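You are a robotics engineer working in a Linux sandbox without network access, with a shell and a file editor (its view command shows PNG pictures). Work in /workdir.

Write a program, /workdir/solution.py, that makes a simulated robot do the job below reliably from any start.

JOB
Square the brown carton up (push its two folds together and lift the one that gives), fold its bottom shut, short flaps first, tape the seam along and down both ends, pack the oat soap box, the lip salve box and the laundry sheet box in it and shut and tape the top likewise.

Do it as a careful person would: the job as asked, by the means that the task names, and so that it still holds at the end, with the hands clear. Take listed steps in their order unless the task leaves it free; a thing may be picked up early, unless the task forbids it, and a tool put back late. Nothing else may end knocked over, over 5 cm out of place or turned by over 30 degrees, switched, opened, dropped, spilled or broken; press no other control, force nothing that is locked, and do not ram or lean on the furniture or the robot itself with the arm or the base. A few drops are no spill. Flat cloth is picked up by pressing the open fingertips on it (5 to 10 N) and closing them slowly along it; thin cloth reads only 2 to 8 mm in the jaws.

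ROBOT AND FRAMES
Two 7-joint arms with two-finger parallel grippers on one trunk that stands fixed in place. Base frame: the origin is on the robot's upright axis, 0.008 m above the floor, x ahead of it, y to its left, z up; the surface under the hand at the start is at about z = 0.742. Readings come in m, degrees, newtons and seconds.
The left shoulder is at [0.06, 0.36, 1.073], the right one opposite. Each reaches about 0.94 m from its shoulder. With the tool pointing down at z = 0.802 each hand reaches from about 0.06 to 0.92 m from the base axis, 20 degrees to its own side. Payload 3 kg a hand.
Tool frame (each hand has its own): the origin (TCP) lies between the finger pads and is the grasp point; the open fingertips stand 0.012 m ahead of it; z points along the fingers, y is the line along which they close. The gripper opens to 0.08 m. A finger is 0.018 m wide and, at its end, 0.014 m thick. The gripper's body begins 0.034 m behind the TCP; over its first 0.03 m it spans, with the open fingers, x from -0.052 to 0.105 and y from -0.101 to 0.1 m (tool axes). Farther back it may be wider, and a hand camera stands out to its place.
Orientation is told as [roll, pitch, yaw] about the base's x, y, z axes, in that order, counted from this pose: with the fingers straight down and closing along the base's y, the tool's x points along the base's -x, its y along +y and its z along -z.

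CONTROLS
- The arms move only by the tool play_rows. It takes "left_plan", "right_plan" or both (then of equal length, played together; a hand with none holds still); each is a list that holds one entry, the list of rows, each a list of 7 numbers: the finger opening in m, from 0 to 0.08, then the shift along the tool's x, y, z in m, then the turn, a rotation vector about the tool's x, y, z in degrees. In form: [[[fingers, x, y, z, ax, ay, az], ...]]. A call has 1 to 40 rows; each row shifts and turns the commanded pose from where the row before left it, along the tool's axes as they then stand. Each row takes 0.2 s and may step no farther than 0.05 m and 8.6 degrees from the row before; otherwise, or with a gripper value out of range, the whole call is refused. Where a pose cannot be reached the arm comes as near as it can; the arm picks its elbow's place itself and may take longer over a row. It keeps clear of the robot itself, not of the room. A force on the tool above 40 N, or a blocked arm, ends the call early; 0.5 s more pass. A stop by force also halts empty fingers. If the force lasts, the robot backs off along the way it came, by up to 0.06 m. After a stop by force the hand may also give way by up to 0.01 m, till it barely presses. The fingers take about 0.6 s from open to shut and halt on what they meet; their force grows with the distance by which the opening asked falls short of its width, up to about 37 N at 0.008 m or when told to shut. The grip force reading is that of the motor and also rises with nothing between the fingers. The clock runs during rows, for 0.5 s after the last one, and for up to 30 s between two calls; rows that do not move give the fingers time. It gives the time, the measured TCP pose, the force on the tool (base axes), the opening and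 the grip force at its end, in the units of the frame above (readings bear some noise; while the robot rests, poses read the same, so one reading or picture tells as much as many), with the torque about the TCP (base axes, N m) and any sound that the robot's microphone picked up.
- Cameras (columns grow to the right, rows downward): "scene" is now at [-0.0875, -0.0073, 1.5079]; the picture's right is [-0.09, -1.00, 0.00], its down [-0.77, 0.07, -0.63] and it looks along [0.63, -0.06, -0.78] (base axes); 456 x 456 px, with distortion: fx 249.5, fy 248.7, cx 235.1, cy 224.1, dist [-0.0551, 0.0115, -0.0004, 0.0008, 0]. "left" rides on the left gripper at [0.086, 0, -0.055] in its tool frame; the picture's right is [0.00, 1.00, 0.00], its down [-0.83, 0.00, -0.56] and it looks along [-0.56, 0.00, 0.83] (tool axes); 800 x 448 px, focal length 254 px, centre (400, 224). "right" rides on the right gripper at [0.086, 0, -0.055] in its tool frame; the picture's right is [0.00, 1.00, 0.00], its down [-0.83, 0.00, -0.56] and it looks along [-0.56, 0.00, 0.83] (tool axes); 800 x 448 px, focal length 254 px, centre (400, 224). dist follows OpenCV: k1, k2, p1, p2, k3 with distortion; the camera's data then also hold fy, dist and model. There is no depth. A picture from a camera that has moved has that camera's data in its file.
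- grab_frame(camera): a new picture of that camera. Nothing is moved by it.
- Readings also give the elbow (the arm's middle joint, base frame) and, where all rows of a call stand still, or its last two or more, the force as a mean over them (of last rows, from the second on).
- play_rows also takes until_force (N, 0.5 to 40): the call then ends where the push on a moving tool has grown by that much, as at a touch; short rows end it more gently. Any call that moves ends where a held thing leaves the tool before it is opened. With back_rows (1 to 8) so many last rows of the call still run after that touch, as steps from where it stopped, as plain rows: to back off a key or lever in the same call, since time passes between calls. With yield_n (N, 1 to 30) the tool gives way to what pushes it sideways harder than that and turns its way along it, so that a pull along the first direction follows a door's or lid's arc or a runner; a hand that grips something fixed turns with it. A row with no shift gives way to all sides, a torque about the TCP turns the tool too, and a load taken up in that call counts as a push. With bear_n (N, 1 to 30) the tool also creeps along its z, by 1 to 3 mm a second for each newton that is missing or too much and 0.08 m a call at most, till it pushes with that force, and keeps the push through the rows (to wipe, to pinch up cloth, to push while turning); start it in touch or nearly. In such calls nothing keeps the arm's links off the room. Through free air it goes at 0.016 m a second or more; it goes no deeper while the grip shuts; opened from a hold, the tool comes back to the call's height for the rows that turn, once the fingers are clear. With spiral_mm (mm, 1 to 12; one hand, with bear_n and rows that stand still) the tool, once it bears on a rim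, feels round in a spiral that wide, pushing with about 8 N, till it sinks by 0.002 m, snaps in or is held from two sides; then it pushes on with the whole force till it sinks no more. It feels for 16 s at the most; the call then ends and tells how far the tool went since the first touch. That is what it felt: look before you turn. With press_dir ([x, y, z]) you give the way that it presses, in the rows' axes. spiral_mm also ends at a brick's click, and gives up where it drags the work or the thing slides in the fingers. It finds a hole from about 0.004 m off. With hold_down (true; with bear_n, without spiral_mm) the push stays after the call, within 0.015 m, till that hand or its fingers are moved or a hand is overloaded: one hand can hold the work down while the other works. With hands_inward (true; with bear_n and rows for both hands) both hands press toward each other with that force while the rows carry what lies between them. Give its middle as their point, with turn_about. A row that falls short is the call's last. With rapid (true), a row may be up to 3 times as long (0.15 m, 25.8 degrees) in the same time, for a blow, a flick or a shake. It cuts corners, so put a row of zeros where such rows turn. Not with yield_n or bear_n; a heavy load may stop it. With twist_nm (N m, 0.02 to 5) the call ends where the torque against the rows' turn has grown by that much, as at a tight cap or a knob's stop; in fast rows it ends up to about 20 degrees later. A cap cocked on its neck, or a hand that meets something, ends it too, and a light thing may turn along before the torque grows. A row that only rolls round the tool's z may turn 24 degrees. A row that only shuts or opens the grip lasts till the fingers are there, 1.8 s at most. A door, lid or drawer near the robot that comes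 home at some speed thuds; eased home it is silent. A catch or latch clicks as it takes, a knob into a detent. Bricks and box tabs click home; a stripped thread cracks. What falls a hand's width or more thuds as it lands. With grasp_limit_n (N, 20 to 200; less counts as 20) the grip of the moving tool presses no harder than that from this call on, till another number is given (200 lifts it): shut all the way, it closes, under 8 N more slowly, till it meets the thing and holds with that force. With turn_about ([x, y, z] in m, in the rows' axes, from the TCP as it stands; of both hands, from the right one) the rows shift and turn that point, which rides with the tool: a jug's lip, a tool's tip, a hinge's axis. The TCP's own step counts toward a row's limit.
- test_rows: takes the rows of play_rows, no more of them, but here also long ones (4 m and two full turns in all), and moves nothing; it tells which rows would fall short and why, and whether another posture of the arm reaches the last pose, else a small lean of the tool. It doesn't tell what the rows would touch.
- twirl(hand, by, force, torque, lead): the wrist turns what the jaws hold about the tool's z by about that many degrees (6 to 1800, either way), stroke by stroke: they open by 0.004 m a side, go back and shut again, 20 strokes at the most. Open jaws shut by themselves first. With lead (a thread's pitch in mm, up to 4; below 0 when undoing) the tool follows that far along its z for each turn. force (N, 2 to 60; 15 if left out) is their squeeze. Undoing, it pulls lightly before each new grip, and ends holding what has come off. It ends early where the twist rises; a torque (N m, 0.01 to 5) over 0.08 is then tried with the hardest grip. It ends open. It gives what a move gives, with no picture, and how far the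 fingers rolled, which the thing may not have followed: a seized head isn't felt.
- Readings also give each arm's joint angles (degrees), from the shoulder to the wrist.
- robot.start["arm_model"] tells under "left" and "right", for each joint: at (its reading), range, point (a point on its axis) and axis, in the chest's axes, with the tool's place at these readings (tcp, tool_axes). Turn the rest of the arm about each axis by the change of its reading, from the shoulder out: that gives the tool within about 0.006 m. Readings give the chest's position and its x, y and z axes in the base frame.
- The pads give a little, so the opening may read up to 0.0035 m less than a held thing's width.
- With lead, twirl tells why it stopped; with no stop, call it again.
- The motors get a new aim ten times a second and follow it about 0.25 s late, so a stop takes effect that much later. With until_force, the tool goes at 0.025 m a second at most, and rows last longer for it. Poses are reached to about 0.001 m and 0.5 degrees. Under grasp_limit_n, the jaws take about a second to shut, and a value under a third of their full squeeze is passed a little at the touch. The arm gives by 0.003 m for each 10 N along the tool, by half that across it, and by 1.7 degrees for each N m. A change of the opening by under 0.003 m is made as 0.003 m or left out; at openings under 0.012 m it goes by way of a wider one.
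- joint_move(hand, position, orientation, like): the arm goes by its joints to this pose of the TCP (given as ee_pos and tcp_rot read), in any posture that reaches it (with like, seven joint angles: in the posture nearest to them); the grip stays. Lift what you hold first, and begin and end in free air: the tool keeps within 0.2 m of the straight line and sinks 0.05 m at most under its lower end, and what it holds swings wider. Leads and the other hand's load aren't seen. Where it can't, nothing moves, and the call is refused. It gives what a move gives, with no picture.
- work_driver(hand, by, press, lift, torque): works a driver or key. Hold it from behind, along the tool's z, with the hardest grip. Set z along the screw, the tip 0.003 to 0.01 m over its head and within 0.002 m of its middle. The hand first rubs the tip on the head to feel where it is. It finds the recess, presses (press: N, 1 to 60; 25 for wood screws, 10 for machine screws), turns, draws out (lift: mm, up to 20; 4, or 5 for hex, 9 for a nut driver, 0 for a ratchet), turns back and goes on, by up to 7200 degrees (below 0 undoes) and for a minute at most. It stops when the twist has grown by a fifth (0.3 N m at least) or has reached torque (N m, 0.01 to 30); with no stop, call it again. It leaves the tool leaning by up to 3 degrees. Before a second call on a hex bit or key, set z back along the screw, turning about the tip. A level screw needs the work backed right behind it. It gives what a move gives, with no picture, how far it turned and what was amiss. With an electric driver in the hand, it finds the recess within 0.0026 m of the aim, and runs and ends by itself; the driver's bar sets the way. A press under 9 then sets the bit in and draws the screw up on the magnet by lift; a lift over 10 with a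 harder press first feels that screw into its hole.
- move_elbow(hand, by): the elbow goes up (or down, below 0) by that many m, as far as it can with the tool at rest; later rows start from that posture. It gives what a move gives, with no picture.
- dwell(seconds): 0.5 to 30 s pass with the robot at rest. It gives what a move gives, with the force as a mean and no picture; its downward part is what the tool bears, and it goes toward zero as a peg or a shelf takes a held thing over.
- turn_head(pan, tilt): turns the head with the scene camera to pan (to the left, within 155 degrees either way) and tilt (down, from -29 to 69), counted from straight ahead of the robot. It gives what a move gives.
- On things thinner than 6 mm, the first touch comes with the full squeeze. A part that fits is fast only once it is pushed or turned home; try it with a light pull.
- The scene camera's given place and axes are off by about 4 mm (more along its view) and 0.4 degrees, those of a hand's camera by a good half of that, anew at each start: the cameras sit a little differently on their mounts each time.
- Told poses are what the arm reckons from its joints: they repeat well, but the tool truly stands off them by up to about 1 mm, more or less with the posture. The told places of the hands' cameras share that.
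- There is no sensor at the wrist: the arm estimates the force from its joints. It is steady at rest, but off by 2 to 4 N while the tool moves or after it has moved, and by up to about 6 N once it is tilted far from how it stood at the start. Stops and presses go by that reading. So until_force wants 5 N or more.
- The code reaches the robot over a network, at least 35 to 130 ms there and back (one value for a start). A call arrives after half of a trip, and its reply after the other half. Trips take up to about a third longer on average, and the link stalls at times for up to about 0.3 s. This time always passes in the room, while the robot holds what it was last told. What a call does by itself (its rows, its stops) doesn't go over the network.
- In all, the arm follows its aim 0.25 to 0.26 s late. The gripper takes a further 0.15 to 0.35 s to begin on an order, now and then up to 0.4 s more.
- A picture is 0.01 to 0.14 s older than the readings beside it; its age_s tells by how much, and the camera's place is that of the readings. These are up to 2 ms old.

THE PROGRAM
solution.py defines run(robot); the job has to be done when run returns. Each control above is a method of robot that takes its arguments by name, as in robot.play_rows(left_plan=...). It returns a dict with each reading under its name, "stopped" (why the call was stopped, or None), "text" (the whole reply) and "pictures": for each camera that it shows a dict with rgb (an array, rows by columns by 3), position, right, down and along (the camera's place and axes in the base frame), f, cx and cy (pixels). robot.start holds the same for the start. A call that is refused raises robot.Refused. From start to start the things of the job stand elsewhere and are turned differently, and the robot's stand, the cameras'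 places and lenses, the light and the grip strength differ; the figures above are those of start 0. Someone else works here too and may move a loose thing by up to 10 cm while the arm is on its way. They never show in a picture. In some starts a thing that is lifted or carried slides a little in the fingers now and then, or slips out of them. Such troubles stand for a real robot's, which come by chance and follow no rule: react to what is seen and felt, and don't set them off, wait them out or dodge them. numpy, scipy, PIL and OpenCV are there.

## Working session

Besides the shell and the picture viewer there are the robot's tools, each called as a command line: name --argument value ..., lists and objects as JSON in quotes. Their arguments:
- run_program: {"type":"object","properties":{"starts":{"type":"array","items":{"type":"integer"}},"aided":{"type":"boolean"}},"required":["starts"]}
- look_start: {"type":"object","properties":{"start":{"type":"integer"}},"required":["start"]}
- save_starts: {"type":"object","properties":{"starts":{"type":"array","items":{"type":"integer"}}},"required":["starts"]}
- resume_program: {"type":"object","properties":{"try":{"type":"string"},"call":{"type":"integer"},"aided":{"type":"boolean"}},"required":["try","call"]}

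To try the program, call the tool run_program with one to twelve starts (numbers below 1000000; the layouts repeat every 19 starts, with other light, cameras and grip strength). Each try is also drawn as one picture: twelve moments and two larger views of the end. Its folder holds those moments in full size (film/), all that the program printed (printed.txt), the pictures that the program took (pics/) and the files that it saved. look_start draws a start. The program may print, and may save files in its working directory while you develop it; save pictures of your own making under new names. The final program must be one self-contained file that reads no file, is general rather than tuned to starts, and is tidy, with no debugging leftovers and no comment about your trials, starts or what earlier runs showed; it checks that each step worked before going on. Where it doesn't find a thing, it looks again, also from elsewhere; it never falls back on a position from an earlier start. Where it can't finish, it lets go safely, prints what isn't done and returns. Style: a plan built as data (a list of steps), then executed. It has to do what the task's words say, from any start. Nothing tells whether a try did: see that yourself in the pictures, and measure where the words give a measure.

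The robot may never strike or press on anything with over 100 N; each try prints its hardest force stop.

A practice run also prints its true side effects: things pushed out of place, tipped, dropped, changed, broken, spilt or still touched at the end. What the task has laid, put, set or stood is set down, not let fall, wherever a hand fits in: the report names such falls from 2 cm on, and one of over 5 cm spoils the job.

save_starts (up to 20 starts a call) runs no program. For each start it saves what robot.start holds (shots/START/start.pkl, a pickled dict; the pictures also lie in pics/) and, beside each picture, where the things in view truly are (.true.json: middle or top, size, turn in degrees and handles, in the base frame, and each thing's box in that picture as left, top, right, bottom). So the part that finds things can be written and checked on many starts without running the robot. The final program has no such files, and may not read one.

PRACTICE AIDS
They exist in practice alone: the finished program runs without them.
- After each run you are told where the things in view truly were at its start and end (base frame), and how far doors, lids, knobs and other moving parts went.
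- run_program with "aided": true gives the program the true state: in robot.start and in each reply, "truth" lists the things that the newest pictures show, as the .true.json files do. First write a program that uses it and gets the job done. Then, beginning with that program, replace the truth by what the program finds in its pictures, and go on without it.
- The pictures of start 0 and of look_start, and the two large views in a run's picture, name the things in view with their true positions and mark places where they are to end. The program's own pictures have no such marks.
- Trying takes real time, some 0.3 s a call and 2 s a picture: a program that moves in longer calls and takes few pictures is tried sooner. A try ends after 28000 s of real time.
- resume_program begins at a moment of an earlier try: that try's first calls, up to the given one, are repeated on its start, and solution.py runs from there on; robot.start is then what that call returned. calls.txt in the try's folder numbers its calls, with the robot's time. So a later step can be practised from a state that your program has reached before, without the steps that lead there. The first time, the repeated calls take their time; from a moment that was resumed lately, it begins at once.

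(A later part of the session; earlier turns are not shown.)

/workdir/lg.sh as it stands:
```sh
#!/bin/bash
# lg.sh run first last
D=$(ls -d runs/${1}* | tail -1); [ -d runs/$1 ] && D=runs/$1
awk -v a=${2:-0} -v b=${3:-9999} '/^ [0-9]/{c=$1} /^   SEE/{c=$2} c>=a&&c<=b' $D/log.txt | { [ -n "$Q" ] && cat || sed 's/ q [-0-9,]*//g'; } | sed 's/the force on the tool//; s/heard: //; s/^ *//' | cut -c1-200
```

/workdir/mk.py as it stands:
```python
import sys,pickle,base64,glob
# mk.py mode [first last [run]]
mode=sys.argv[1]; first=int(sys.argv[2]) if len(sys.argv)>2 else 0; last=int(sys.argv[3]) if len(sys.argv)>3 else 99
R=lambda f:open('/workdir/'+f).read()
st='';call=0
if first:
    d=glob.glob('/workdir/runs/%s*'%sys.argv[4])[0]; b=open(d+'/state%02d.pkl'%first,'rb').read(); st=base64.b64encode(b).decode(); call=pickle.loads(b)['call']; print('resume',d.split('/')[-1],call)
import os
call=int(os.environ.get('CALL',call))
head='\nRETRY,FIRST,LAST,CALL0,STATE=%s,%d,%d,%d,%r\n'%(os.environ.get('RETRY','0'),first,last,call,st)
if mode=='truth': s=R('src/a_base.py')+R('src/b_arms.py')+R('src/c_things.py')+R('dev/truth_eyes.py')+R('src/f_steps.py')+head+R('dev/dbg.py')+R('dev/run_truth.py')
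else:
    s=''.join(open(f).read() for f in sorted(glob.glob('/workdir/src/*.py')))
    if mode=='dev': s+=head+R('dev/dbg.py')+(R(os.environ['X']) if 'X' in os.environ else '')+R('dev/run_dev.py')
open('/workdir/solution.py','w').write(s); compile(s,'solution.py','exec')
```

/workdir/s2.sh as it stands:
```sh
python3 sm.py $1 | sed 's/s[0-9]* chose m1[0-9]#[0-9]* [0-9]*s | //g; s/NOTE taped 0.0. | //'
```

resume_program --try "084_start1003" --call 287 --aided true

```text
start 1003: the program ran to its end; ended at 1116 s after 294 calls; force stops 0; side effects: oat soap box was dropped, not set down; oat soap box was let fall 20 cm into its place; picture: runs/085_start1003/film.png
truly, at the start (base frame, m): brown carton middle [0.691, -0.191, 0.76], turned -99.0 degrees; oat soap box middle [0.608, 0.09, 0.778], turned -75.0 degrees; brown carton inside top [0.647, -0.184, 0.836], turned -99.0 degrees; lip salve box middle [0.69, 0.105, 0.773], turned -84.0 degrees; laundry sheet box middle [0.769, 0.12, 0.777], turned -77.0 degrees; brown carton back bottom flap middle [0.581, -0.325, 0.769], turned to 0.0 degrees (shut 90.0, open 0.0); brown carton back wall middle [0.668, -0.339, 0.769], turned to 178.0 degrees (shut 90.0, open 0.0); brown carton front bottom flap middle [0.604, -0.177, 0.76], turned to 0.0 degrees (shut 90.0, open 0.0); brown carton left bottom flap middle [0.613, -0.143, 0.766], turned to 0.0 degrees (shut 90.0, open 0.0); toiletries tray middle [0.686, 0.105, 0.763], turned -79.0 degrees; brown carton back top flap middle [0.756, -0.352, 0.769], turned to 0.0 degrees (shut 90.0, open 0.0); brown carton left wall middle [0.697, -0.156, 0.766], turned to 2.0 degrees (shut 90.0, open 0.0); brown carton front top flap middle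 [0.779, -0.204, 0.76], turned to 0.0 degrees (shut 90.0, open 0.0); brown carton left top flap middle [0.781, -0.169, 0.766], turned to 0.0 degrees (shut 90.0, open 0.0)
truly, at the end (base frame, m): brown carton middle [0.676, -0.215, 0.81], turned -170.0 degrees; brown carton front top flap middle [0.669, -0.177, 0.861], turned to 90.3 degrees (shut 90.0, open 0.0); brown carton back top flap middle [0.651, -0.102, 0.861], turned to 90.3 degrees (shut 90.0, open 0.0); brown carton right top flap middle [0.587, -0.151, 0.857], turned to 90.0 degrees (shut 90.0, open 0.0); brown carton left top flap middle [0.733, -0.128, 0.857], turned to 90.0 degrees (shut 90.0, open 0.0); brown carton back wall middle [0.645, -0.064, 0.81], turned to 91.8 degrees (shut 90.0, open 0.0); brown carton right wall middle [0.55, -0.159, 0.81], turned to 88.2 degrees (shut 90.0, open 0.0); brown carton left wall middle [0.77, -0.12, 0.81], turned to 88.2 degrees (shut 90.0, open 0.0); toiletries tray middle [0.686, 0.105, 0.763], turned -79.0 degrees
truly, parts that move: brown carton back bottom flap turns from 90 (shut) to 0 (open) degrees: 0 at the start, -1.5 to 90.3 on the way, 90 at the end; brown carton back wall turns from 90 (shut) to 0 (open) degrees: 178 at the start, 46 to 178 on the way, 91.8 at the end; brown carton front bottom flap turns from 90 (shut) to 0 (open) degrees: 0 at the start, -1 to 90.4 on the way, 90 at the end; brown carton left bottom flap turns from 90 (shut) to 0 (open) degrees: 0 at the start, 0 to 143.1 on the way, 89.7 at the end; brown carton back top flap turns from 90 (shut) to 0 (open) degrees: 0 at the start, -101.9 to 90.3 on the way, 90.3 at the end; brown carton left wall turns from 90 (shut) to 0 (open) degrees: 2 at the start, 2 to 134 on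 the way, 88.2 at the end; brown carton front top flap turns from 90 (shut) to 0 (open) degrees: 0 at the start, -102.6 to 90.4 on the way, 90.3 at the end; brown carton left top flap turns from 90 (shut) to 0 (open) degrees: 0 at the start, 0 to 142.8 on the way, 90 at the end
```

```bash
cd /workdir && bash s2.sh 085; ./lg.sh 085_start1003 287 330 | cut -c1-190
```

```text
== 085_start1003 s10#297 carton0 NONE | s15#458 F8 stopped in row 4 (right hand): the held thing left the tool; the commanded  | TROUBLE 15 #458 tape take_gun stopped in row 4 (right hand): the held thing left the tool; the commanded pose is now the measured 
288 t560 | r 705,-397,1150 F 1,-1,0 w79.9
289 t563 | l 615,-149,1149 F -0,-1,2 w79.9
290 t565 | l 615,-148,1149 F 0,0,3 w79.9 | r 706,-398,1149 F 2,2,1 w79.9
SEE 292 carton r0.25 true (682,-265,758) 100.2 upr c92.0 f0,0,-59,-59 err -0,1,1/-0.6 c-0 f0,-0,-0,-1 q0.65,0.88
CHOSE [] m15#11 0s
293 t570 | l 440,270,1118 F 1,0,1 w79.9
294 t575 | r 681,-260,1029 F 2,-0,1 w79.9
295 t576 | l 440,270,1119 F 1,-1,2 w79.9 | r 681,-260,992 F 2,1,2 w79.9
SEE 297 carton r0 true (682,-265,758) 100.2 upr c92.0 f0,0,-59,-59 err NONE 
298 t577 | l 440,270,1119 F -0,-0,1 w79.9 | r 681,-260,1028 F 2,1,-0 w79.9
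299 t582 | r 705,-396,1149 F 2,1,-1 w79.9
300 t585 | l 614,-148,1148 F 1,1,3 w79.9
SEE 302 carton r0.25 true (682,-265,758) 100.2 upr c92.0 f0,0,-59,-59 err -0,1,1/-0.6 c-0 f0,-0,-0,-1 q0.65,0.89
303 t589 | l 440,270,1119 F 1,-1,2 w79.9
304 t594 | r 681,-260,1029 F 2,-1,1 w79.9
305 t595 | l 440,270,1119 F -0,1,3 w79.9 | r 681,-260,992 F 2,1,0 w79.9
306 t604 | r 681,-259,834 F 2,1,2 w79.9
307 t606 | r 681,-258,792 F 2,1,2 w79.9
308 t608 | r 680,-258,792 F 2,1,2 w53.3
309 t612 | r 681,-260,989 F 2,1,-1 w53.3
SEE 311 carton r0 true (682,-265,758) 100.2 upr c92.0 f0,0,-59,-59 err NONE 
SEE 311 carton r0.16 true (682,-265,758) 100.2 upr c92.0 f0,0,-59,-59 err -1,-0,1/0.5 c-0 f0,-0,-4,-2 q0.63,0.69
312 t617 | r 681,-259,812 F 2,0,-0 w53.3
313 t619 | r 681,-258,792 F 2,1,1 w53.3 stopped in row 8 (right hand):  changed by as much as was asked; the commanded pose now lies on the row's line, as far along as t
314 t620 | r 681,-258,792 F 2,1,1 w71.3
315 t623 | r 681,-260,990 F 1,1,-1 w71.3
316 t624 | l 440,270,1119 F 0,2,3 w79.9 | r 681,-260,1030 F 2,1,0 w71.3
317 t629 | r 705,-397,1149 F 2,1,-1 w71.3
318 t632 | l 615,-148,1149 F -2,3,-1 w79.9
319 t633 | l 615,-148,1149 F -2,3,-1 w79.9 | r 705,-397,1149 F 2,2,0 w79.9
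SEE 321 carton r0.25 true (682,-265,758) 100.2 upr c92.0 f0,0,-59,-59 err -0,1,1/-0.6 c-0 f0,-0,-1,-0 q0.66,0.89
STEP 11 pack the lip salve box call 321 t633
CHOSE [] m15#11 0s
322 t638 | l 440,447,1118 F 0,0,2 w79.9
323 t644 | r 654,84,1029 F 2,-0,-0 w79.9
324 t645 | r 690,110,899 F 1,0,1 w79.9
SEE 325 box r0.16 true (690,105,762) -84.0 err 1,-0,1/-0.9 q0.87,0.97
326 t647 | r 689,109,828 F 2,1,0 w65.9
327 t649 | r 689,109,783 F 2,1,2 w65.9
328 t651 | r 689,109,783 F 2,0,2 w48.6
329 t656 | r 681,-260,978 F 2,1,0 w48.6
```

```bash
cd /workdir && ./lg.sh 084_start202 334 362 | grep -v "^3[45][0-9] t.*440" | cut -c1-150; RETRY=1 python3 mk.py dev
```

```text
334 t682 | l 541,266,892 F -0,0,1 w79.8
SEE 335 box r0.16 true (544,265,749) -170.0 err 2,0,-0/-0.3 q0.54,1.00
336 t684 | l 542,265,821 F -0,2,1 w67.6
337 t686 | l 542,265,793 F -1,1,2 w67.6 stopped in row 8 (left hand):  changed by as much as was asked; the commanded pose now lies on the row's line,
338 t690 | l 541,265,793 F -1,2,0 w0.4
TROUBLE 12 #338 pack take_box the laundry sheet box is not between the fingers
PRINT Could not pack the laundry sheet box: the laundry sheet box is not between the fingers
345 t695 | l 549,267,1015 F -1,1,-0 w15.3
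348 t700 | l 567,114,1135 F 0,1,1 w79.8
349 t703 | r 657,-135,1135 F -1,-1,1 w80.0
SEE 351 carton r0.25 true (635,-4,745) 89.2 upr c92.6 f0,0,-59,-60 err -1,1,-0/-0.3 c-1 f0,-0,0,-0 q0.75,0.85
STEP 12 pack the laundry sheet box call 353 t709
CHOSE [] m15#10 0s
354 t711 | l 542,265,1014 F 0,-0,1 w79.8
355 t712 | l 542,264,892 F -2,1,0 w79.8
SEE 356 box r0.16 true (530,317,749) -171.0 err NONE 
357 t714 | l 541,264,1015 F -0,1,-1 w79.8
358 t717 | l 477,383,1100 F 0,1,-1 w79.8
SEE 359 box r0.6 true (530,317,749) -171.0 err 1,2,-0/0.1 q0.34,0.99
360 t721 | l 527,319,1015 F 1,2,1 w79.8
361 t722 | l 527,319,892 F -1,0,0 w79.8
SEE 362 box r0.16 true (530,317,749) -171.0 err 1,1,-0/-0.0 q0.55,1.00
```

run_program --starts '[208,209,210,211,212,213,214,215,216,217,218]' --aided true

```text
start 208: the program ran to its end; ended at 932 s after 455 calls; force stops 0; side effects: none; picture: runs/086_start208/film.png
truly, at the start (base frame, m): brown carton middle [0.559, -0.207, 0.746], turned -59.0 degrees; oat soap box middle [0.503, 0.209, 0.764], turned -131.0 degrees; brown carton inside top [0.521, -0.23, 0.823], turned -59.0 degrees; lip salve box middle [0.562, 0.149, 0.759], turned -140.0 degrees; laundry sheet box middle [0.619, 0.093, 0.763], turned -133.0 degrees; brown carton back bottom flap middle [0.56, -0.381, 0.755], turned to 0.0 degrees (shut 90.0, open 0.0); brown carton back wall middle [0.636, -0.336, 0.755], turned to 178.0 degrees (shut 90.0, open 0.0); brown carton front bottom flap middle [0.483, -0.253, 0.746], turned to 0.0 degrees (shut 90.0, open 0.0); brown carton left bottom flap middle [0.468, -0.221, 0.753], turned to 0.0 degrees (shut 90.0, open 0.0); brown carton left wall middle [0.541, -0.177, 0.753], turned to 2.0 degrees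 (shut 90.0, open 0.0); brown carton back top flap middle [0.712, -0.29, 0.755], turned to 0.0 degrees (shut 90.0, open 0.0); toiletries tray middle [0.559, 0.152, 0.749], turned -135.0 degrees; brown carton front top flap middle [0.635, -0.161, 0.746], turned to 0.0 degrees (shut 90.0, open 0.0); brown carton left top flap middle [0.613, -0.133, 0.753], turned to 0.0 degrees (shut 90.0, open 0.0); red tape gun middle [0.679, -0.523, 0.773], turned -3.0 degrees
truly, at the end (base frame, m): brown carton middle [0.628, -0.227, 0.797], turned -160.0 degrees; toiletries tray middle [0.56, 0.152, 0.749], turned -135.0 degrees; brown carton right top flap middle [0.531, -0.18, 0.844], turned to 90.0 degrees (shut 90.0, open 0.0); red tape gun middle [0.68, -0.523, 0.773], turned -2.0 degrees; brown carton right wall middle [0.495, -0.193, 0.797], turned to 88.5 degrees (shut 90.0, open 0.0); brown carton front top flap middle [0.615, -0.191, 0.847], turned to 90.3 degrees (shut 90.0, open 0.0)
truly, parts that move: brown carton back bottom flap turns from 90 (shut) to 0 (open) degrees: 0 at the start, -0.9 to 90.3 on the way, 90 at the end; brown carton back wall turns from 90 (shut) to 0 (open) degrees: 178 at the start, 46.5 to 178 on the way, 91.5 at the end; brown carton front bottom flap turns from 90 (shut) to 0 (open) degrees: 0 at the start, 0 to 90.3 on the way, 90 at the end; brown carton left bottom flap turns from 90 (shut) to 0 (open) degrees: 0 at the start, 0 to 142.7 on the way, 89.7 at the end; brown carton left wall turns from 90 (shut) to 0 (open) degrees: 2 at the start, 2 to 133.5 on the way, 88.5 at the end; brown carton back top flap turns from 90 (shut) to 0 (open) degrees: 0 at the start, -101.2 to 90.3 on the way, 90.3 at the end; brown carton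 front top flap turns from 90 (shut) to 0 (open) degrees: 0 at the start, -102.4 to 90.3 on the way, 90.3 at the end; brown carton left top flap turns from 90 (shut) to 0 (open) degrees: 0 at the start, 0 to 145.6 on the way, 90 at the end

start 209: the program ran to its end; ended at 950 s after 488 calls; force stops 0; side effects: none; picture: runs/086_start209/film.png
truly, at the start (base frame, m): brown carton middle [0.635, -0.165, 0.744], turned -86.0 degrees; oat soap box middle [0.562, 0.257, 0.762], turned -156.0 degrees; brown carton inside top [0.59, -0.168, 0.821], turned -86.0 degrees; lip salve box middle [0.592, 0.178, 0.757], turned -165.0 degrees; laundry sheet box middle [0.619, 0.103, 0.761], turned -158.0 degrees; toiletries tray middle [0.59, 0.182, 0.747], turned -160.0 degrees; brown carton back bottom flap middle [0.558, -0.321, 0.753], turned to 0.0 degrees (shut 90.0, open 0.0); brown carton back wall middle [0.646, -0.314, 0.753], turned to 178.0 degrees (shut 90.0, open 0.0); brown carton back top flap middle [0.735, -0.307, 0.753], turned to 0.0 degrees (shut 90.0, open 0.0); brown carton front bottom flap middle [0.546, -0.171, 0.744], turned to 0.0 degrees (shut 90.0, open 0.0); brown carton left bottom flap middle [0.548, -0.136, 0.751], turned to 0.0 degrees (shut 90.0, open 0.0); brown carton left wall middle [0.632, -0.13, 0.751], turned to 2.0 degrees (shut 90.0, open 0.0); brown carton front top flap middle [0.724, -0.158, 0.744], turned to 0.0 degrees (shut 90.0, open 0.0); red tape gun middle [0.753, -0.576, 0.771], turned 2.0 degrees; brown carton left top flap middle [0.717, -0.123, 0.751], turned to 0.0 degrees (shut 90.0, open 0.0)
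truly, at the end (base frame, m): brown carton middle [0.663, -0.29, 0.795], turned -170.0 degrees; toiletries tray middle [0.59, 0.182, 0.747], turned -160.0 degrees; brown carton right top flap middle [0.574, -0.226, 0.841], turned to 90.0 degrees (shut 90.0, open 0.0); brown carton front top flap middle [0.656, -0.252, 0.845], turned to 90.2 degrees (shut 90.0, open 0.0); brown carton right wall middle [0.537, -0.234, 0.795], turned to 87.8 degrees (shut 90.0, open 0.0)
truly, parts that move: brown carton back bottom flap turns from 90 (shut) to 0 (open) degrees: 0 at the start, -0.8 to 90.3 on the way, 90 at the end; brown carton back wall turns from 90 (shut) to 0 (open) degrees: 178 at the start, 46.5 to 178 on the way, 92.2 at the end; brown carton back top flap turns from 90 (shut) to 0 (open) degrees: 0 at the start, -101.9 to 90.3 on the way, 90.3 at the end; brown carton front bottom flap turns from 90 (shut) to 0 (open) degrees: 0 at the start, -0.1 to 90.4 on the way, 90 at the end; brown carton left bottom flap turns from 90 (shut) to 0 (open) degrees: 0 at the start, 0 to 144.1 on the way, 89.7 at the end; brown carton left wall turns from 90 (shut) to 0 (open) degrees: 2 at the start, 2 to 133.5 on the way, 87.8 at the end; brown carton front top flap turns from 90 (shut) to 0 (open) degrees: 0 at the start, -101.4 to 90.3 on the way, 90.2 at the end; brown carton left top flap turns from 90 (shut) to 0 (open) degrees: 0 at the start, 0 to 143 on the way, 90 at the end

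start 210: the program ran to its end; ended at 956 s after 491 calls; force stops 0; side effects: none; picture: runs/086_start210/film.png
truly, at the start (base frame, m): brown carton middle [0.622, -0.04, 0.761], turned -107.0 degrees; oat soap box middle [0.616, 0.212, 0.78], turned 71.0 degrees; brown carton inside top [0.58, -0.027, 0.838], turned -107.0 degrees; lip salve box middle [0.539, 0.245, 0.775], turned 62.0 degrees; laundry sheet box middle [0.466, 0.277, 0.779], turned 69.0 degrees; brown carton back wall middle [0.578, -0.183, 0.77], turned to 178.0 degrees (shut 90.0, open 0.0); brown carton back top flap middle [0.663, -0.209, 0.77], turned to 0.0 degrees (shut 90.0, open 0.0); brown carton back bottom flap middle [0.493, -0.157, 0.77], turned to 0.0 degrees (shut 90.0, open 0.0); toiletries tray middle [0.543, 0.244, 0.765], turned 67.0 degrees; brown carton front top flap middle [0.707, -0.066, 0.761], turned to 0.0 degrees (shut 90.0, open 0.0); brown carton front bottom flap middle [0.538, -0.013, 0.761], turned to 0.0 degrees (shut 90.0, open 0.0); brown carton left wall middle [0.633, -0.006, 0.768], turned to 2.0 degrees (shut 90.0, open 0.0); brown carton left top flap middle [0.714, -0.031, 0.768], turned to 0.0 degrees (shut 90.0, open 0.0); brown carton left bottom flap middle [0.552, 0.019, 0.768], turned to 0.0 degrees (shut 90.0, open 0.0); red tape gun middle [0.684, -0.466, 0.789], turned -10.0 degrees; orange t-shirt middle [0.885, 0.392, 0.795], its own corners (two of the hem, then the upper outer ends) [[0.898, 0.314, 0.765], [0.882, 0.385, 0.765], [0.977, 0.452, 0.765], [0.815, 0.329, 0.765]], the middle of its top edge [0.898, 0.478, 0.769], 21% lying open
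truly, at the end (base frame, m): brown carton middle [0.663, -0.127, 0.812], turned -170.0 degrees; toiletries tray middle [0.543, 0.244, 0.765], turned 67.0 degrees; red tape gun middle [0.684, -0.465, 0.789], turned -9.0 degrees; brown carton back top flap middle [0.638, -0.014, 0.862], turned to 90.3 degrees (shut 90.0, open 0.0); brown carton back wall middle [0.632, 0.023, 0.812], turned to 91.9 degrees (shut 90.0, open 0.0); brown carton right top flap middle [0.575, -0.064, 0.859], turned to 90.0 degrees (shut 90.0, open 0.0)
truly, parts that move: brown carton back wall turns from 90 (shut) to 0 (open) degrees: 178 at the start, 46.2 to 178 on the way, 91.9 at the end; brown carton back top flap turns from 90 (shut) to 0 (open) degrees: 0 at the start, -102.2 to 90.3 on the way, 90.3 at the end; brown carton back bottom flap turns from 90 (shut) to 0 (open) degrees: 0 at the start, -1.5 to 90.3 on the way, 90 at the end; brown carton front top flap turns from 90 (shut) to 0 (open) degrees: 0 at the start, -102.2 to 90.3 on the way, 90.3 at the end; brown carton front bottom flap turns from 90 (shut) to 0 (open) degrees: 0 at the start, -1.5 to 90.3 on the way, 90 at the end; brown carton left wall turns from 90 (shut) to 0 (open) degrees: 2 at the start, 2 to 133.8 on the way, 88.1 at the end; brown carton left top flap turns from 90 (shut) to 0 (open) degrees: 0 at the start, 0 to 142.7 on the way, 90 at the end; brown carton left bottom flap turns from 90 (shut) to 0 (open) degrees: 0 at the start, 0 to 143.3 on the way, 89.7 at the end

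start 211: the program ran to its end; ended at 1012 s after 494 calls; force stops 0; side effects: none; picture: runs/086_start211/film.png
truly, at the start (base frame, m): brown carton middle [0.562, -0.277, 0.759], turned -85.0 degrees; oat soap box middle [0.535, 0.166, 0.777], turned -148.0 degrees; brown carton inside top [0.517, -0.281, 0.836], turned -85.0 degrees; lip salve box middle [0.575, 0.092, 0.772], turned -157.0 degrees; laundry sheet box middle [0.613, 0.022, 0.776], turned -150.0 degrees; brown carton back wall middle [0.575, -0.426, 0.768], turned to 178.0 degrees (shut 90.0, open 0.0); brown carton back bottom flap middle [0.486, -0.434, 0.768], turned to 0.0 degrees (shut 90.0, open 0.0); toiletries tray middle [0.573, 0.096, 0.762], turned -152.0 degrees; brown carton back top flap middle [0.663, -0.418, 0.768], turned to 0.0 degrees (shut 90.0, open 0.0); brown carton left wall middle [0.559, -0.242, 0.766], turned to 2.0 degrees (shut 90.0, open 0.0); brown carton front bottom flap middle [0.473, -0.285, 0.759], turned to 0.0 degrees (shut 90.0, open 0.0); brown carton left bottom flap middle [0.474, -0.249, 0.766], turned to 0.0 degrees (shut 90.0, open 0.0); brown carton front top flap middle [0.65, -0.269, 0.759], turned to 0.0 degrees (shut 90.0, open 0.0); brown carton left top flap middle [0.643, -0.234, 0.766], turned to 0.0 degrees (shut 90.0, open 0.0); red tape gun middle [0.594, -0.64, 0.786], turned 9.0 degrees; orange t-shirt middle [0.909, 0.151, 0.793], its own corners (two of the hem, then the upper outer ends) [[0.907, 0.072, 0.763], [0.905, 0.145, 0.763], [1.012, 0.191, 0.762], [0.828, 0.103, 0.762]], the middle of its top edge [0.94, 0.233, 0.766], 21% lying open
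truly, at the end (base frame, m): brown carton middle [0.529, -0.345, 0.81], turned -150.0 degrees; brown carton right top flap middle [0.425, -0.316, 0.857], turned to 90.0 degrees (shut 90.0, open 0.0); brown carton front top flap middle [0.51, -0.312, 0.86], turned to 90.3 degrees (shut 90.0, open 0.0); brown carton right wall middle [0.392, -0.335, 0.81], turned to 88.4 degrees (shut 90.0, open 0.0); brown carton back top flap middle [0.468, -0.247, 0.86], turned to 90.3 degrees (shut 90.0, open 0.0); brown carton left top flap middle [0.553, -0.243, 0.857], turned to 90.0 degrees (shut 90.0, open 0.0); red tape gun middle [0.595, -0.64, 0.786], turned 9.0 degrees; toiletries tray middle [0.573, 0.096, 0.762], turned -152.0 degrees; brown carton back wall middle [0.448, -0.214, 0.81], turned to 91.6 degrees (shut 90.0, open 0.0); brown carton left wall middle [0.585, -0.223, 0.81], turned to 88.4 degrees (shut 90.0, open 0.0)
truly, parts that move: brown carton back wall turns from 90 (shut) to 0 (open) degrees: 178 at the start, 46.1 to 178 on the way, 91.6 at the end; brown carton back bottom flap turns from 90 (shut) to 0 (open) degrees: 0 at the start, -1.5 to 90.3 on the way, 90 at the end; brown carton back top flap turns from 90 (shut) to 0 (open) degrees: 0 at the start, -103 to 90.3 on the way, 90.3 at the end; brown carton left wall turns from 90 (shut) to 0 (open) degrees: 2 at the start, 2 to 133.9 on the way, 88.4 at the end; brown carton front bottom flap turns from 90 (shut) to 0 (open) degrees: 0 at the start, -1.3 to 90.3 on the way, 90 at the end; brown carton left bottom flap turns from 90 (shut) to 0 (open) degrees: 0 at the start, 0 to 142.7 on the way, 89.7 at the end; brown carton front top flap turns from 90 (shut) to 0 (open) degrees: 0 at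 the start, -102.4 to 90.3 on the way, 90.3 at the end; brown carton left top flap turns from 90 (shut) to 0 (open) degrees: 0 at the start, 0 to 142.5 on the way, 90 at the end

start 212: the program ran to its end; ended at 922 s after 466 calls; force stops 0; side effects: none; picture: runs/086_start212/film.png
truly, at the start (base frame, m): brown carton middle [0.717, -0.084, 0.745], turned -78.0 degrees; oat soap box middle [0.715, 0.175, 0.763], turned 25.0 degrees; brown carton inside top [0.674, -0.093, 0.822], turned -78.0 degrees; lip salve box middle [0.685, 0.253, 0.758], turned 16.0 degrees; laundry sheet box middle [0.657, 0.328, 0.762], turned 23.0 degrees; brown carton back bottom flap middle [0.661, -0.249, 0.754], turned to 0.0 degrees (shut 90.0, open 0.0); brown carton front bottom flap middle [0.63, -0.102, 0.745], turned to 0.0 degrees (shut 90.0, open 0.0); brown carton left bottom flap middle [0.627, -0.067, 0.751], turned to 0.0 degrees (shut 90.0, open 0.0); brown carton back wall middle [0.748, -0.23, 0.754], turned to 178.0 degrees (shut 90.0, open 0.0); brown carton left wall middle [0.71, -0.049, 0.751], turned to 2.0 degrees (shut 90.0, open 0.0); toiletries tray middle [0.687, 0.25, 0.748], turned 21.0 degrees; brown carton back top flap middle [0.835, -0.212, 0.754], turned to 0.0 degrees (shut 90.0, open 0.0); brown carton front top flap middle [0.804, -0.065, 0.745], turned to 0.0 degrees (shut 90.0, open 0.0); brown carton left top flap middle [0.793, -0.032, 0.751], turned to 0.0 degrees (shut 90.0, open 0.0); red tape gun middle [0.751, -0.524, 0.772], turned -3.0 degrees
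truly, at the end (base frame, m): brown carton middle [0.65, -0.089, 0.796], turned -170.0 degrees; brown carton back top flap middle [0.624, 0.023, 0.846], turned to 90.3 degrees (shut 90.0, open 0.0); brown carton back wall middle [0.617, 0.061, 0.796], turned to 92.5 degrees (shut 90.0, open 0.0); brown carton right top flap middle [0.561, -0.026, 0.842], turned to 90.0 degrees (shut 90.0, open 0.0); toiletries tray middle [0.687, 0.25, 0.748], turned 21.0 degrees; brown carton right wall middle [0.524, -0.034, 0.796], turned to 87.5 degrees (shut 90.0, open 0.0)
truly, parts that move: brown carton back bottom flap turns from 90 (shut) to 0 (open) degrees: 0 at the start, -0.8 to 90.3 on the way, 90 at the end; brown carton front bottom flap turns from 90 (shut) to 0 (open) degrees: 0 at the start, -0.6 to 90.3 on the way, 90 at the end; brown carton left bottom flap turns from 90 (shut) to 0 (open) degrees: 0 at the start, 0 to 146.4 on the way, 89.7 at the end; brown carton back wall turns from 90 (shut) to 0 (open) degrees: 178 at the start, 46.3 to 178 on the way, 92.5 at the end; brown carton left wall turns from 90 (shut) to 0 (open) degrees: 2 at the start, 2 to 133.7 on the way, 87.5 at the end; brown carton back top flap turns from 90 (shut) to 0 (open) degrees: 0 at the start, -103.2 to 90.3 on the way, 90.3 at the end; brown carton front top flap turns from 90 (shut) to 0 (open) degrees: 0 at the start, -101.6 to 90.3 on the way, 90.3 at the end; brown carton left top flap turns from 90 (shut) to 0 (open) degrees: 0 at the start, 0 to 144.3 on the way, 90 at the end

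start 213: the program ran to its end; ended at 980 s after 498 calls; force stops 0; side effects: none; picture: runs/086_start213/film.png
truly, at the start (base frame, m): brown carton middle [0.629, -0.164, 0.761], turned -96.0 degrees; oat soap box middle [0.517, 0.232, 0.779], turned -86.0 degrees; brown carton inside top [0.585, -0.159, 0.838], turned -96.0 degrees; lip salve box middle [0.601, 0.232, 0.774], turned -95.0 degrees; laundry sheet box middle [0.681, 0.232, 0.778], turned -88.0 degrees; toiletries tray middle [0.597, 0.232, 0.764], turned -90.0 degrees; brown carton back bottom flap middle [0.525, -0.303, 0.77], turned to 0.0 degrees (shut 90.0, open 0.0); brown carton back wall middle [0.613, -0.313, 0.77], turned to 178.0 degrees (shut 90.0, open 0.0); brown carton front bottom flap middle [0.541, -0.154, 0.761], turned to 0.0 degrees (shut 90.0, open 0.0); brown carton left bottom flap middle [0.549, -0.12, 0.767], turned to 0.0 degrees (shut 90.0, open 0.0); brown carton left wall middle [0.633, -0.129, 0.767], turned to 2.0 degrees (shut 90.0, open 0.0); brown carton back top flap middle [0.701, -0.322, 0.77], turned to 0.0 degrees (shut 90.0, open 0.0); brown carton front top flap middle [0.718, -0.173, 0.761], turned to 0.0 degrees (shut 90.0, open 0.0); brown carton left top flap middle [0.718, -0.138, 0.767], turned to 0.0 degrees (shut 90.0, open 0.0); orange t-shirt middle [0.916, 0.287, 0.795], its own corners (two of the hem, then the upper outer ends) [[0.921, 0.208, 0.765], [0.912, 0.28, 0.765], [1.014, 0.336, 0.764], [0.839, 0.232, 0.764]], the middle of its top edge [0.939, 0.371, 0.768], 21% lying open; carton leaflet middle [0.929, -0.11, 0.892], turned -87.0 degrees
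truly, at the end (base frame, m): brown carton middle [0.633, -0.049, 0.812], turned 170.0 degrees; brown carton right top flap middle [0.571, 0.041, 0.858], turned to 90.0 degrees (shut 90.0, open 0.0); brown carton back top flap middle [0.649, 0.066, 0.862], turned to 90.3 degrees (shut 90.0, open 0.0); brown carton right wall middle [0.534, 0.047, 0.812], turned to 88.4 degrees (shut 90.0, open 0.0); toiletries tray middle [0.597, 0.232, 0.764], turned -90.0 degrees; brown carton back wall middle [0.655, 0.103, 0.812], turned to 91.6 degrees (shut 90.0, open 0.0); brown carton front top flap middle [0.639, -0.011, 0.862], turned to 90.3 degrees (shut 90.0, open 0.0); red tape gun middle [0.698, -0.597, 0.788], turned -5.0 degrees
truly, parts that move: brown carton back bottom flap turns from 90 (shut) to 0 (open) degrees: 0 at the start, -1.3 to 90.3 on the way, 90 at the end; brown carton back wall turns from 90 (shut) to 0 (open) degrees: 178 at the start, 46.3 to 178 on the way, 91.6 at the end; brown carton front bottom flap turns from 90 (shut) to 0 (open) degrees: 0 at the start, -0.7 to 90.3 on the way, 90 at the end; brown carton left bottom flap turns from 90 (shut) to 0 (open) degrees: 0 at the start, 0 to 143.3 on the way, 89.7 at the end; brown carton left wall turns from 90 (shut) to 0 (open) degrees: 2 at the start, 2 to 133.7 on the way, 88.4 at the end; brown carton back top flap turns from 90 (shut) to 0 (open) degrees: 0 at the start, -101.8 to 90.3 on the way, 90.3 at the end; brown carton front top flap turns from 90 (shut) to 0 (open) degrees: 0 at the start, -102.5 to 90.3 on the way, 90.3 at the end; brown carton left top flap turns from 90 (shut) to 0 (open) degrees: 0 at the start, 0 to 142 on the way, 90 at the end

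start 214: the program ran to its end; ended at 952 s after 478 calls; force stops 0; side effects: none; picture: runs/086_start214/film.png
truly, at the start (base frame, m): brown carton middle [0.559, -0.047, 0.759], turned -98.0 degrees; oat soap box middle [0.609, 0.208, 0.778], turned 47.0 degrees; brown carton inside top [0.515, -0.041, 0.836], turned -98.0 degrees; lip salve box middle [0.551, 0.269, 0.773], turned 38.0 degrees; laundry sheet box middle [0.496, 0.328, 0.777], turned 45.0 degrees; brown carton back top flap middle [0.625, -0.208, 0.769], turned to 0.0 degrees (shut 90.0, open 0.0); brown carton back wall middle [0.537, -0.195, 0.769], turned to 178.0 degrees (shut 90.0, open 0.0); toiletries tray middle [0.554, 0.266, 0.763], turned 43.0 degrees; brown carton front top flap middle [0.647, -0.06, 0.759], turned to 0.0 degrees (shut 90.0, open 0.0); brown carton back bottom flap middle [0.449, -0.183, 0.769], turned to 0.0 degrees (shut 90.0, open 0.0); brown carton left top flap middle [0.648, -0.024, 0.766], turned to 0.0 degrees (shut 90.0, open 0.0); brown carton left wall middle [0.564, -0.012, 0.766], turned to 2.0 degrees (shut 90.0, open 0.0); red tape gun middle [0.587, -0.444, 0.787], turned -13.0 degrees; brown carton front bottom flap middle [0.471, -0.034, 0.759], turned to 0.0 degrees (shut 90.0, open 0.0); brown carton left bottom flap middle [0.48, 0.0, 0.766], turned to 0.0 degrees (shut 90.0, open 0.0); carton leaflet middle [0.923, -0.048, 0.89], turned -95.0 degrees
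truly, at the end (base frame, m): brown carton middle [0.61, -0.076, 0.81], turned 170.0 degrees; toiletries tray middle [0.554, 0.266, 0.763], turned 43.0 degrees; red tape gun middle [0.589, -0.445, 0.787], turned -12.0 degrees; brown carton right top flap middle [0.548, 0.014, 0.857], turned to 90.0 degrees (shut 90.0, open 0.0); brown carton back top flap middle [0.624, 0.038, 0.861], turned to 90.3 degrees (shut 90.0, open 0.0); brown carton right wall middle [0.51, 0.019, 0.81], turned to 87.8 degrees (shut 90.0, open 0.0); brown carton back wall middle [0.631, 0.076, 0.81], turned to 92.2 degrees (shut 90.0, open 0.0); brown carton front top flap middle [0.616, -0.039, 0.861], turned to 90.3 degrees (shut 90.0, open 0.0)
truly, parts that move: brown carton back top flap turns from 90 (shut) to 0 (open) degrees: 0 at the start, -103 to 90.3 on the way, 90.3 at the end; brown carton back wall turns from 90 (shut) to 0 (open) degrees: 178 at the start, 46.6 to 178 on the way, 92.2 at the end; brown carton front top flap turns from 90 (shut) to 0 (open) degrees: 0 at the start, -102.2 to 90.3 on the way, 90.3 at the end; brown carton back bottom flap turns from 90 (shut) to 0 (open) degrees: 0 at the start, -1.2 to 90.3 on the way, 90 at the end; brown carton left top flap turns from 90 (shut) to 0 (open) degrees: 0 at the start, 0 to 141.7 on the way, 90 at the end; brown carton left wall turns from 90 (shut) to 0 (open) degrees: 2 at the start, 2 to 133.4 on the way, 87.8 at the end; brown carton front bottom flap turns from 90 (shut) to 0 (open) degrees: 0 at the start, -0.8 to 90.3 on the way, 90 at the end; brown carton left bottom flap turns from 90 (shut) to 0 (open) degrees: 0 at the start, 0 to 145.2 on the way, 89.7 at the end

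start 215: the program ran to its end; ended at 1062 s after 516 calls; force stops 1, the hardest at 42 N; side effects: none; picture: runs/086_start215/film.png
truly, at the start (base frame, m): brown carton middle [0.554, -0.192, 0.747], turned -59.0 degrees; oat soap box middle [0.485, 0.356, 0.765], turned -131.0 degrees; brown carton inside top [0.516, -0.215, 0.823], turned -59.0 degrees; lip salve box middle [0.544, 0.297, 0.76], turned -140.0 degrees; laundry sheet box middle [0.601, 0.24, 0.764], turned -133.0 degrees; toiletries tray middle [0.542, 0.3, 0.75], turned -135.0 degrees; brown carton back wall middle [0.631, -0.321, 0.756], turned to 178.0 degrees (shut 90.0, open 0.0); brown carton back bottom flap middle [0.555, -0.367, 0.756], turned to 0.0 degrees (shut 90.0, open 0.0); brown carton front bottom flap middle [0.478, -0.238, 0.747], turned to 0.0 degrees (shut 90.0, open 0.0); brown carton left wall middle [0.536, -0.162, 0.753], turned to 2.0 degrees (shut 90.0, open 0.0); brown carton left bottom flap middle [0.463, -0.206, 0.753], turned to 0.0 degrees (shut 90.0, open 0.0); brown carton back top flap middle [0.707, -0.275, 0.756], turned to 0.0 degrees (shut 90.0, open 0.0); brown carton front top flap middle [0.63, -0.147, 0.747], turned to 0.0 degrees (shut 90.0, open 0.0); brown carton left top flap middle [0.609, -0.119, 0.753], turned to 0.0 degrees (shut 90.0, open 0.0); orange t-shirt middle [0.867, 0.396, 0.781], its own corners (two of the hem, then the upper outer ends) [[0.88, 0.317, 0.75], [0.864, 0.388, 0.75], [0.959, 0.455, 0.75], [0.796, 0.333, 0.75]], the middle of its top edge [0.881, 0.482, 0.754], 21% lying open; red tape gun middle [0.738, -0.507, 0.774], turned 35.0 degrees
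truly, at the end (base frame, m): brown carton middle [0.637, -0.14, 0.797], turned -160.0 degrees; toiletries tray middle [0.542, 0.3, 0.75], turned -135.0 degrees; brown carton back top flap middle [0.592, -0.034, 0.848], turned to 90.3 degrees (shut 90.0, open 0.0); brown carton back wall middle [0.579, 0.002, 0.797], turned to 92.1 degrees (shut 90.0, open 0.0)
truly, parts that move: brown carton back wall turns from 90 (shut) to 0 (open) degrees: 178 at the start, 46.2 to 178 on the way, 92.1 at the end; brown carton back bottom flap turns from 90 (shut) to 0 (open) degrees: 0 at the start, -0.1 to 90.3 on the way, 90 at the end; brown carton front bottom flap turns from 90 (shut) to 0 (open) degrees: 0 at the start, 0 to 90.3 on the way, 90 at the end; brown carton left wall turns from 90 (shut) to 0 (open) degrees: 2 at the start, 2 to 133.8 on the way, 87.9 at the end; brown carton left bottom flap turns from 90 (shut) to 0 (open) degrees: 0 at the start, 0 to 143.8 on the way, 89.7 at the end; brown carton back top flap turns from 90 (shut) to 0 (open) degrees: 0 at the start, -102.4 to 90.3 on the way, 90.3 at the end; brown carton front top flap turns from 90 (shut) to 0 (open) degrees: 0 at the start, -102.1 to 90.3 on the way, 90.3 at the end; brown carton left top flap turns from 90 (shut) to 0 (open) degrees: 0 at the start, 0 to 143.3 on the way, 90 at the end

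start 216: the program ran to its end; ended at 1021 s after 505 calls; force stops 0; side effects: none; picture: runs/086_start216/film.png
truly, at the start (base frame, m): brown carton middle [0.648, -0.218, 0.752], turned -73.0 degrees; oat soap box middle [0.645, 0.068, 0.771], turned -11.0 degrees; brown carton inside top [0.605, -0.232, 0.829], turned -73.0 degrees; lip salve box middle [0.667, 0.149, 0.766], turned -20.0 degrees; laundry sheet box middle [0.687, 0.227, 0.77], turned -13.0 degrees; brown carton left bottom flap middle [0.556, -0.21, 0.759], turned to 0.0 degrees (shut 90.0, open 0.0); brown carton front bottom flap middle [0.563, -0.245, 0.752], turned to 0.0 degrees (shut 90.0, open 0.0); brown carton back bottom flap middle [0.607, -0.388, 0.761], turned to 0.0 degrees (shut 90.0, open 0.0); toiletries tray middle [0.666, 0.146, 0.756], turned -15.0 degrees; brown carton right bottom flap middle [0.621, -0.42, 0.755], turned to -0.0 degrees (shut 90.0, open 0.0); brown carton left wall middle [0.637, -0.185, 0.759], turned to 2.0 degrees (shut 90.0, open 0.0); brown carton back wall middle [0.692, -0.362, 0.761], turned to 178.0 degrees (shut 90.0, open 0.0); brown carton left top flap middle [0.718, -0.16, 0.759], turned to 0.0 degrees (shut 90.0, open 0.0); brown carton front top flap middle [0.733, -0.192, 0.752], turned to 0.0 degrees (shut 90.0, open 0.0); brown carton back top flap middle [0.777, -0.335, 0.761], turned to 0.0 degrees (shut 90.0, open 0.0)
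truly, at the end (base frame, m): brown carton middle [0.647, -0.287, 0.803], turned -170.0 degrees; brown carton right top flap middle [0.559, -0.223, 0.85], turned to 90.0 degrees (shut 90.0, open 0.0); brown carton front top flap middle [0.64, -0.249, 0.853], turned to 90.3 degrees (shut 90.0, open 0.0); brown carton right wall middle [0.521, -0.231, 0.803], turned to 88.3 degrees (shut 90.0, open 0.0); toiletries tray middle [0.666, 0.146, 0.756], turned -15.0 degrees
truly, parts that move: brown carton left bottom flap turns from 90 (shut) to 0 (open) degrees: 0 at the start, 0 to 143.1 on the way, 89.7 at the end; brown carton front bottom flap turns from 90 (shut) to 0 (open) degrees: 0 at the start, -0.1 to 90.3 on the way, 90 at the end; brown carton back bottom flap turns from 90 (shut) to 0 (open) degrees: 0 at the start, -0.5 to 90.3 on the way, 90 at the end; brown carton right bottom flap turns from 90 (shut) to 0 (open) degrees: -0 at the start, -0 to 146.4 on the way, 89.7 at the end; brown carton left wall turns from 90 (shut) to 0 (open) degrees: 2 at the start, 2 to 133.6 on the way, 88.3 at the end; brown carton back wall turns from 90 (shut) to 0 (open) degrees: 178 at the start, 46.4 to 178 on the way, 91.7 at the end; brown carton left top flap turns from 90 (shut) to 0 (open) degrees: 0 at the start, 0 to 143 on the way, 90 at the end; brown carton front top flap turns from 90 (shut) to 0 (open) degrees: 0 at the start, -102.7 to 90.3 on the way, 90.3 at the end

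start 217: the program ran to its end; ended at 842 s after 429 calls; force stops 0; side effects: none; picture: runs/086_start217/film.png
truly, at the start (base frame, m): brown carton middle [0.724, -0.098, 0.751], turned -79.0 degrees; oat soap box middle [0.787, 0.174, 0.769], turned 74.0 degrees; brown carton inside top [0.68, -0.106, 0.828], turned -79.0 degrees; lip salve box middle [0.708, 0.202, 0.764], turned 65.0 degrees; laundry sheet box middle [0.633, 0.23, 0.768], turned 72.0 degrees; toiletries tray middle [0.712, 0.201, 0.754], turned 70.0 degrees; brown carton back bottom flap middle [0.666, -0.262, 0.76], turned to 0.0 degrees (shut 90.0, open 0.0); brown carton back wall middle [0.753, -0.245, 0.76], turned to 178.0 degrees (shut 90.0, open 0.0); brown carton front bottom flap middle [0.637, -0.115, 0.751], turned to 0.0 degrees (shut 90.0, open 0.0); brown carton left bottom flap middle [0.634, -0.08, 0.758], turned to 0.0 degrees (shut 90.0, open 0.0); brown carton back top flap middle [0.84, -0.228, 0.76], turned to 0.0 degrees (shut 90.0, open 0.0); brown carton left wall middle [0.717, -0.063, 0.758], turned to 2.0 degrees (shut 90.0, open 0.0); brown carton front top flap middle [0.811, -0.081, 0.751], turned to 0.0 degrees (shut 90.0, open 0.0); brown carton left top flap middle [0.801, -0.047, 0.758], turned to 0.0 degrees (shut 90.0, open 0.0); red tape gun middle [0.671, -0.558, 0.778], turned -10.0 degrees
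truly, at the end (base frame, m): brown carton middle [0.666, -0.204, 0.802], turned -170.0 degrees; red tape gun middle [0.673, -0.557, 0.778], turned -10.0 degrees
truly, parts that move: brown carton back bottom flap turns from 90 (shut) to 0 (open) degrees: 0 at the start, -1.5 to 90.3 on the way, 90 at the end; brown carton back wall turns from 90 (shut) to 0 (open) degrees: 178 at the start, 46.5 to 178 on the way, 92.6 at the end; brown carton front bottom flap turns from 90 (shut) to 0 (open) degrees: 0 at the start, -1.2 to 90.3 on the way, 90 at the end; brown carton left bottom flap turns from 90 (shut) to 0 (open) degrees: 0 at the start, 0 to 145.3 on the way, 89.7 at the end; brown carton back top flap turns from 90 (shut) to 0 (open) degrees: 0 at the start, -102.8 to 90.3 on the way, 90.3 at the end; brown carton left wall turns from 90 (shut) to 0 (open) degrees: 2 at the start, 2 to 133.5 on the way, 87.4 at the end; brown carton front top flap turns from 90 (shut) to 0 (open) degrees: 0 at the start, -102.3 to 90.3 on the way, 90.3 at the end; brown carton left top flap turns from 90 (shut) to 0 (open) degrees: 0 at the start, 0 to 144.4 on the way, 90 at the end

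start 218: the program ran to its end; ended at 1080 s after 538 calls; force stops 0; side effects: none; picture: runs/086_start218/film.png
truly, at the start (base frame, m): brown carton middle [0.628, -0.282, 0.753], turned -63.0 degrees; oat soap box middle [0.67, 0.023, 0.771], turned -10.0 degrees; brown carton inside top [0.589, -0.302, 0.829], turned -63.0 degrees; lip salve box middle [0.691, 0.104, 0.766], turned -19.0 degrees; laundry sheet box middle [0.711, 0.182, 0.77], turned -12.0 degrees; brown carton left bottom flap middle [0.537, -0.289, 0.759], turned to 0.0 degrees (shut 90.0, open 0.0); brown carton front bottom flap middle [0.549, -0.323, 0.753], turned to 0.0 degrees (shut 90.0, open 0.0); brown carton left wall middle [0.612, -0.251, 0.759], turned to 2.0 degrees (shut 90.0, open 0.0); brown carton back bottom flap middle [0.618, -0.456, 0.762], turned to 0.0 degrees (shut 90.0, open 0.0); brown carton back wall middle [0.697, -0.415, 0.762], turned to 178.0 degrees (shut 90.0, open 0.0); brown carton left top flap middle [0.688, -0.212, 0.759], turned to 0.0 degrees (shut 90.0, open 0.0); brown carton front top flap middle [0.708, -0.241, 0.753], turned to 0.0 degrees (shut 90.0, open 0.0); toiletries tray middle [0.69, 0.1, 0.756], turned -14.0 degrees; brown carton back top flap middle [0.776, -0.375, 0.762], turned to 0.0 degrees (shut 90.0, open 0.0); red tape gun middle [0.667, -0.62, 0.78], turned 21.0 degrees
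truly, at the end (base frame, m): brown carton middle [0.626, -0.341, 0.803], turned -170.0 degrees; brown carton right top flap middle [0.537, -0.278, 0.85], turned to 90.0 degrees (shut 90.0, open 0.0); brown carton front top flap middle [0.619, -0.303, 0.854], turned to 90.3 degrees (shut 90.0, open 0.0); brown carton right wall middle [0.5, -0.285, 0.803], turned to 88.3 degrees (shut 90.0, open 0.0); brown carton back top flap middle [0.601, -0.228, 0.854], turned to 90.3 degrees (shut 90.0, open 0.0); red tape gun middle [0.667, -0.618, 0.78], turned 22.0 degrees; brown carton left top flap middle [0.683, -0.253, 0.85], turned to 90.0 degrees (shut 90.0, open 0.0)
truly, parts that move: brown carton left bottom flap turns from 90 (shut) to 0 (open) degrees: 0 at the start, 0 to 143.8 on the way, 89.7 at the end; brown carton front bottom flap turns from 90 (shut) to 0 (open) degrees: 0 at the start, 0 to 90.3 on the way, 90 at the end; brown carton left wall turns from 90 (shut) to 0 (open) degrees: 2 at the start, 2 to 133.6 on the way, 88.3 at the end; brown carton back bottom flap turns from 90 (shut) to 0 (open) degrees: 0 at the start, -0.4 to 90.3 on the way, 90 at the end; brown carton back wall turns from 90 (shut) to 0 (open) degrees: 178 at the start, 46.4 to 178 on the way, 91.7 at the end; brown carton left top flap turns from 90 (shut) to 0 (open) degrees: 0 at the start, 0 to 142.7 on the way, 90 at the end; brown carton front top flap turns from 90 (shut) to 0 (open) degrees: 0 at the start, -102.6 to 90.3 on the way, 90.3 at the end; brown carton back top flap turns from 90 (shut) to 0 (open) degrees: 0 at the start, -102 to 90.3 on the way, 90.3 at the end
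```

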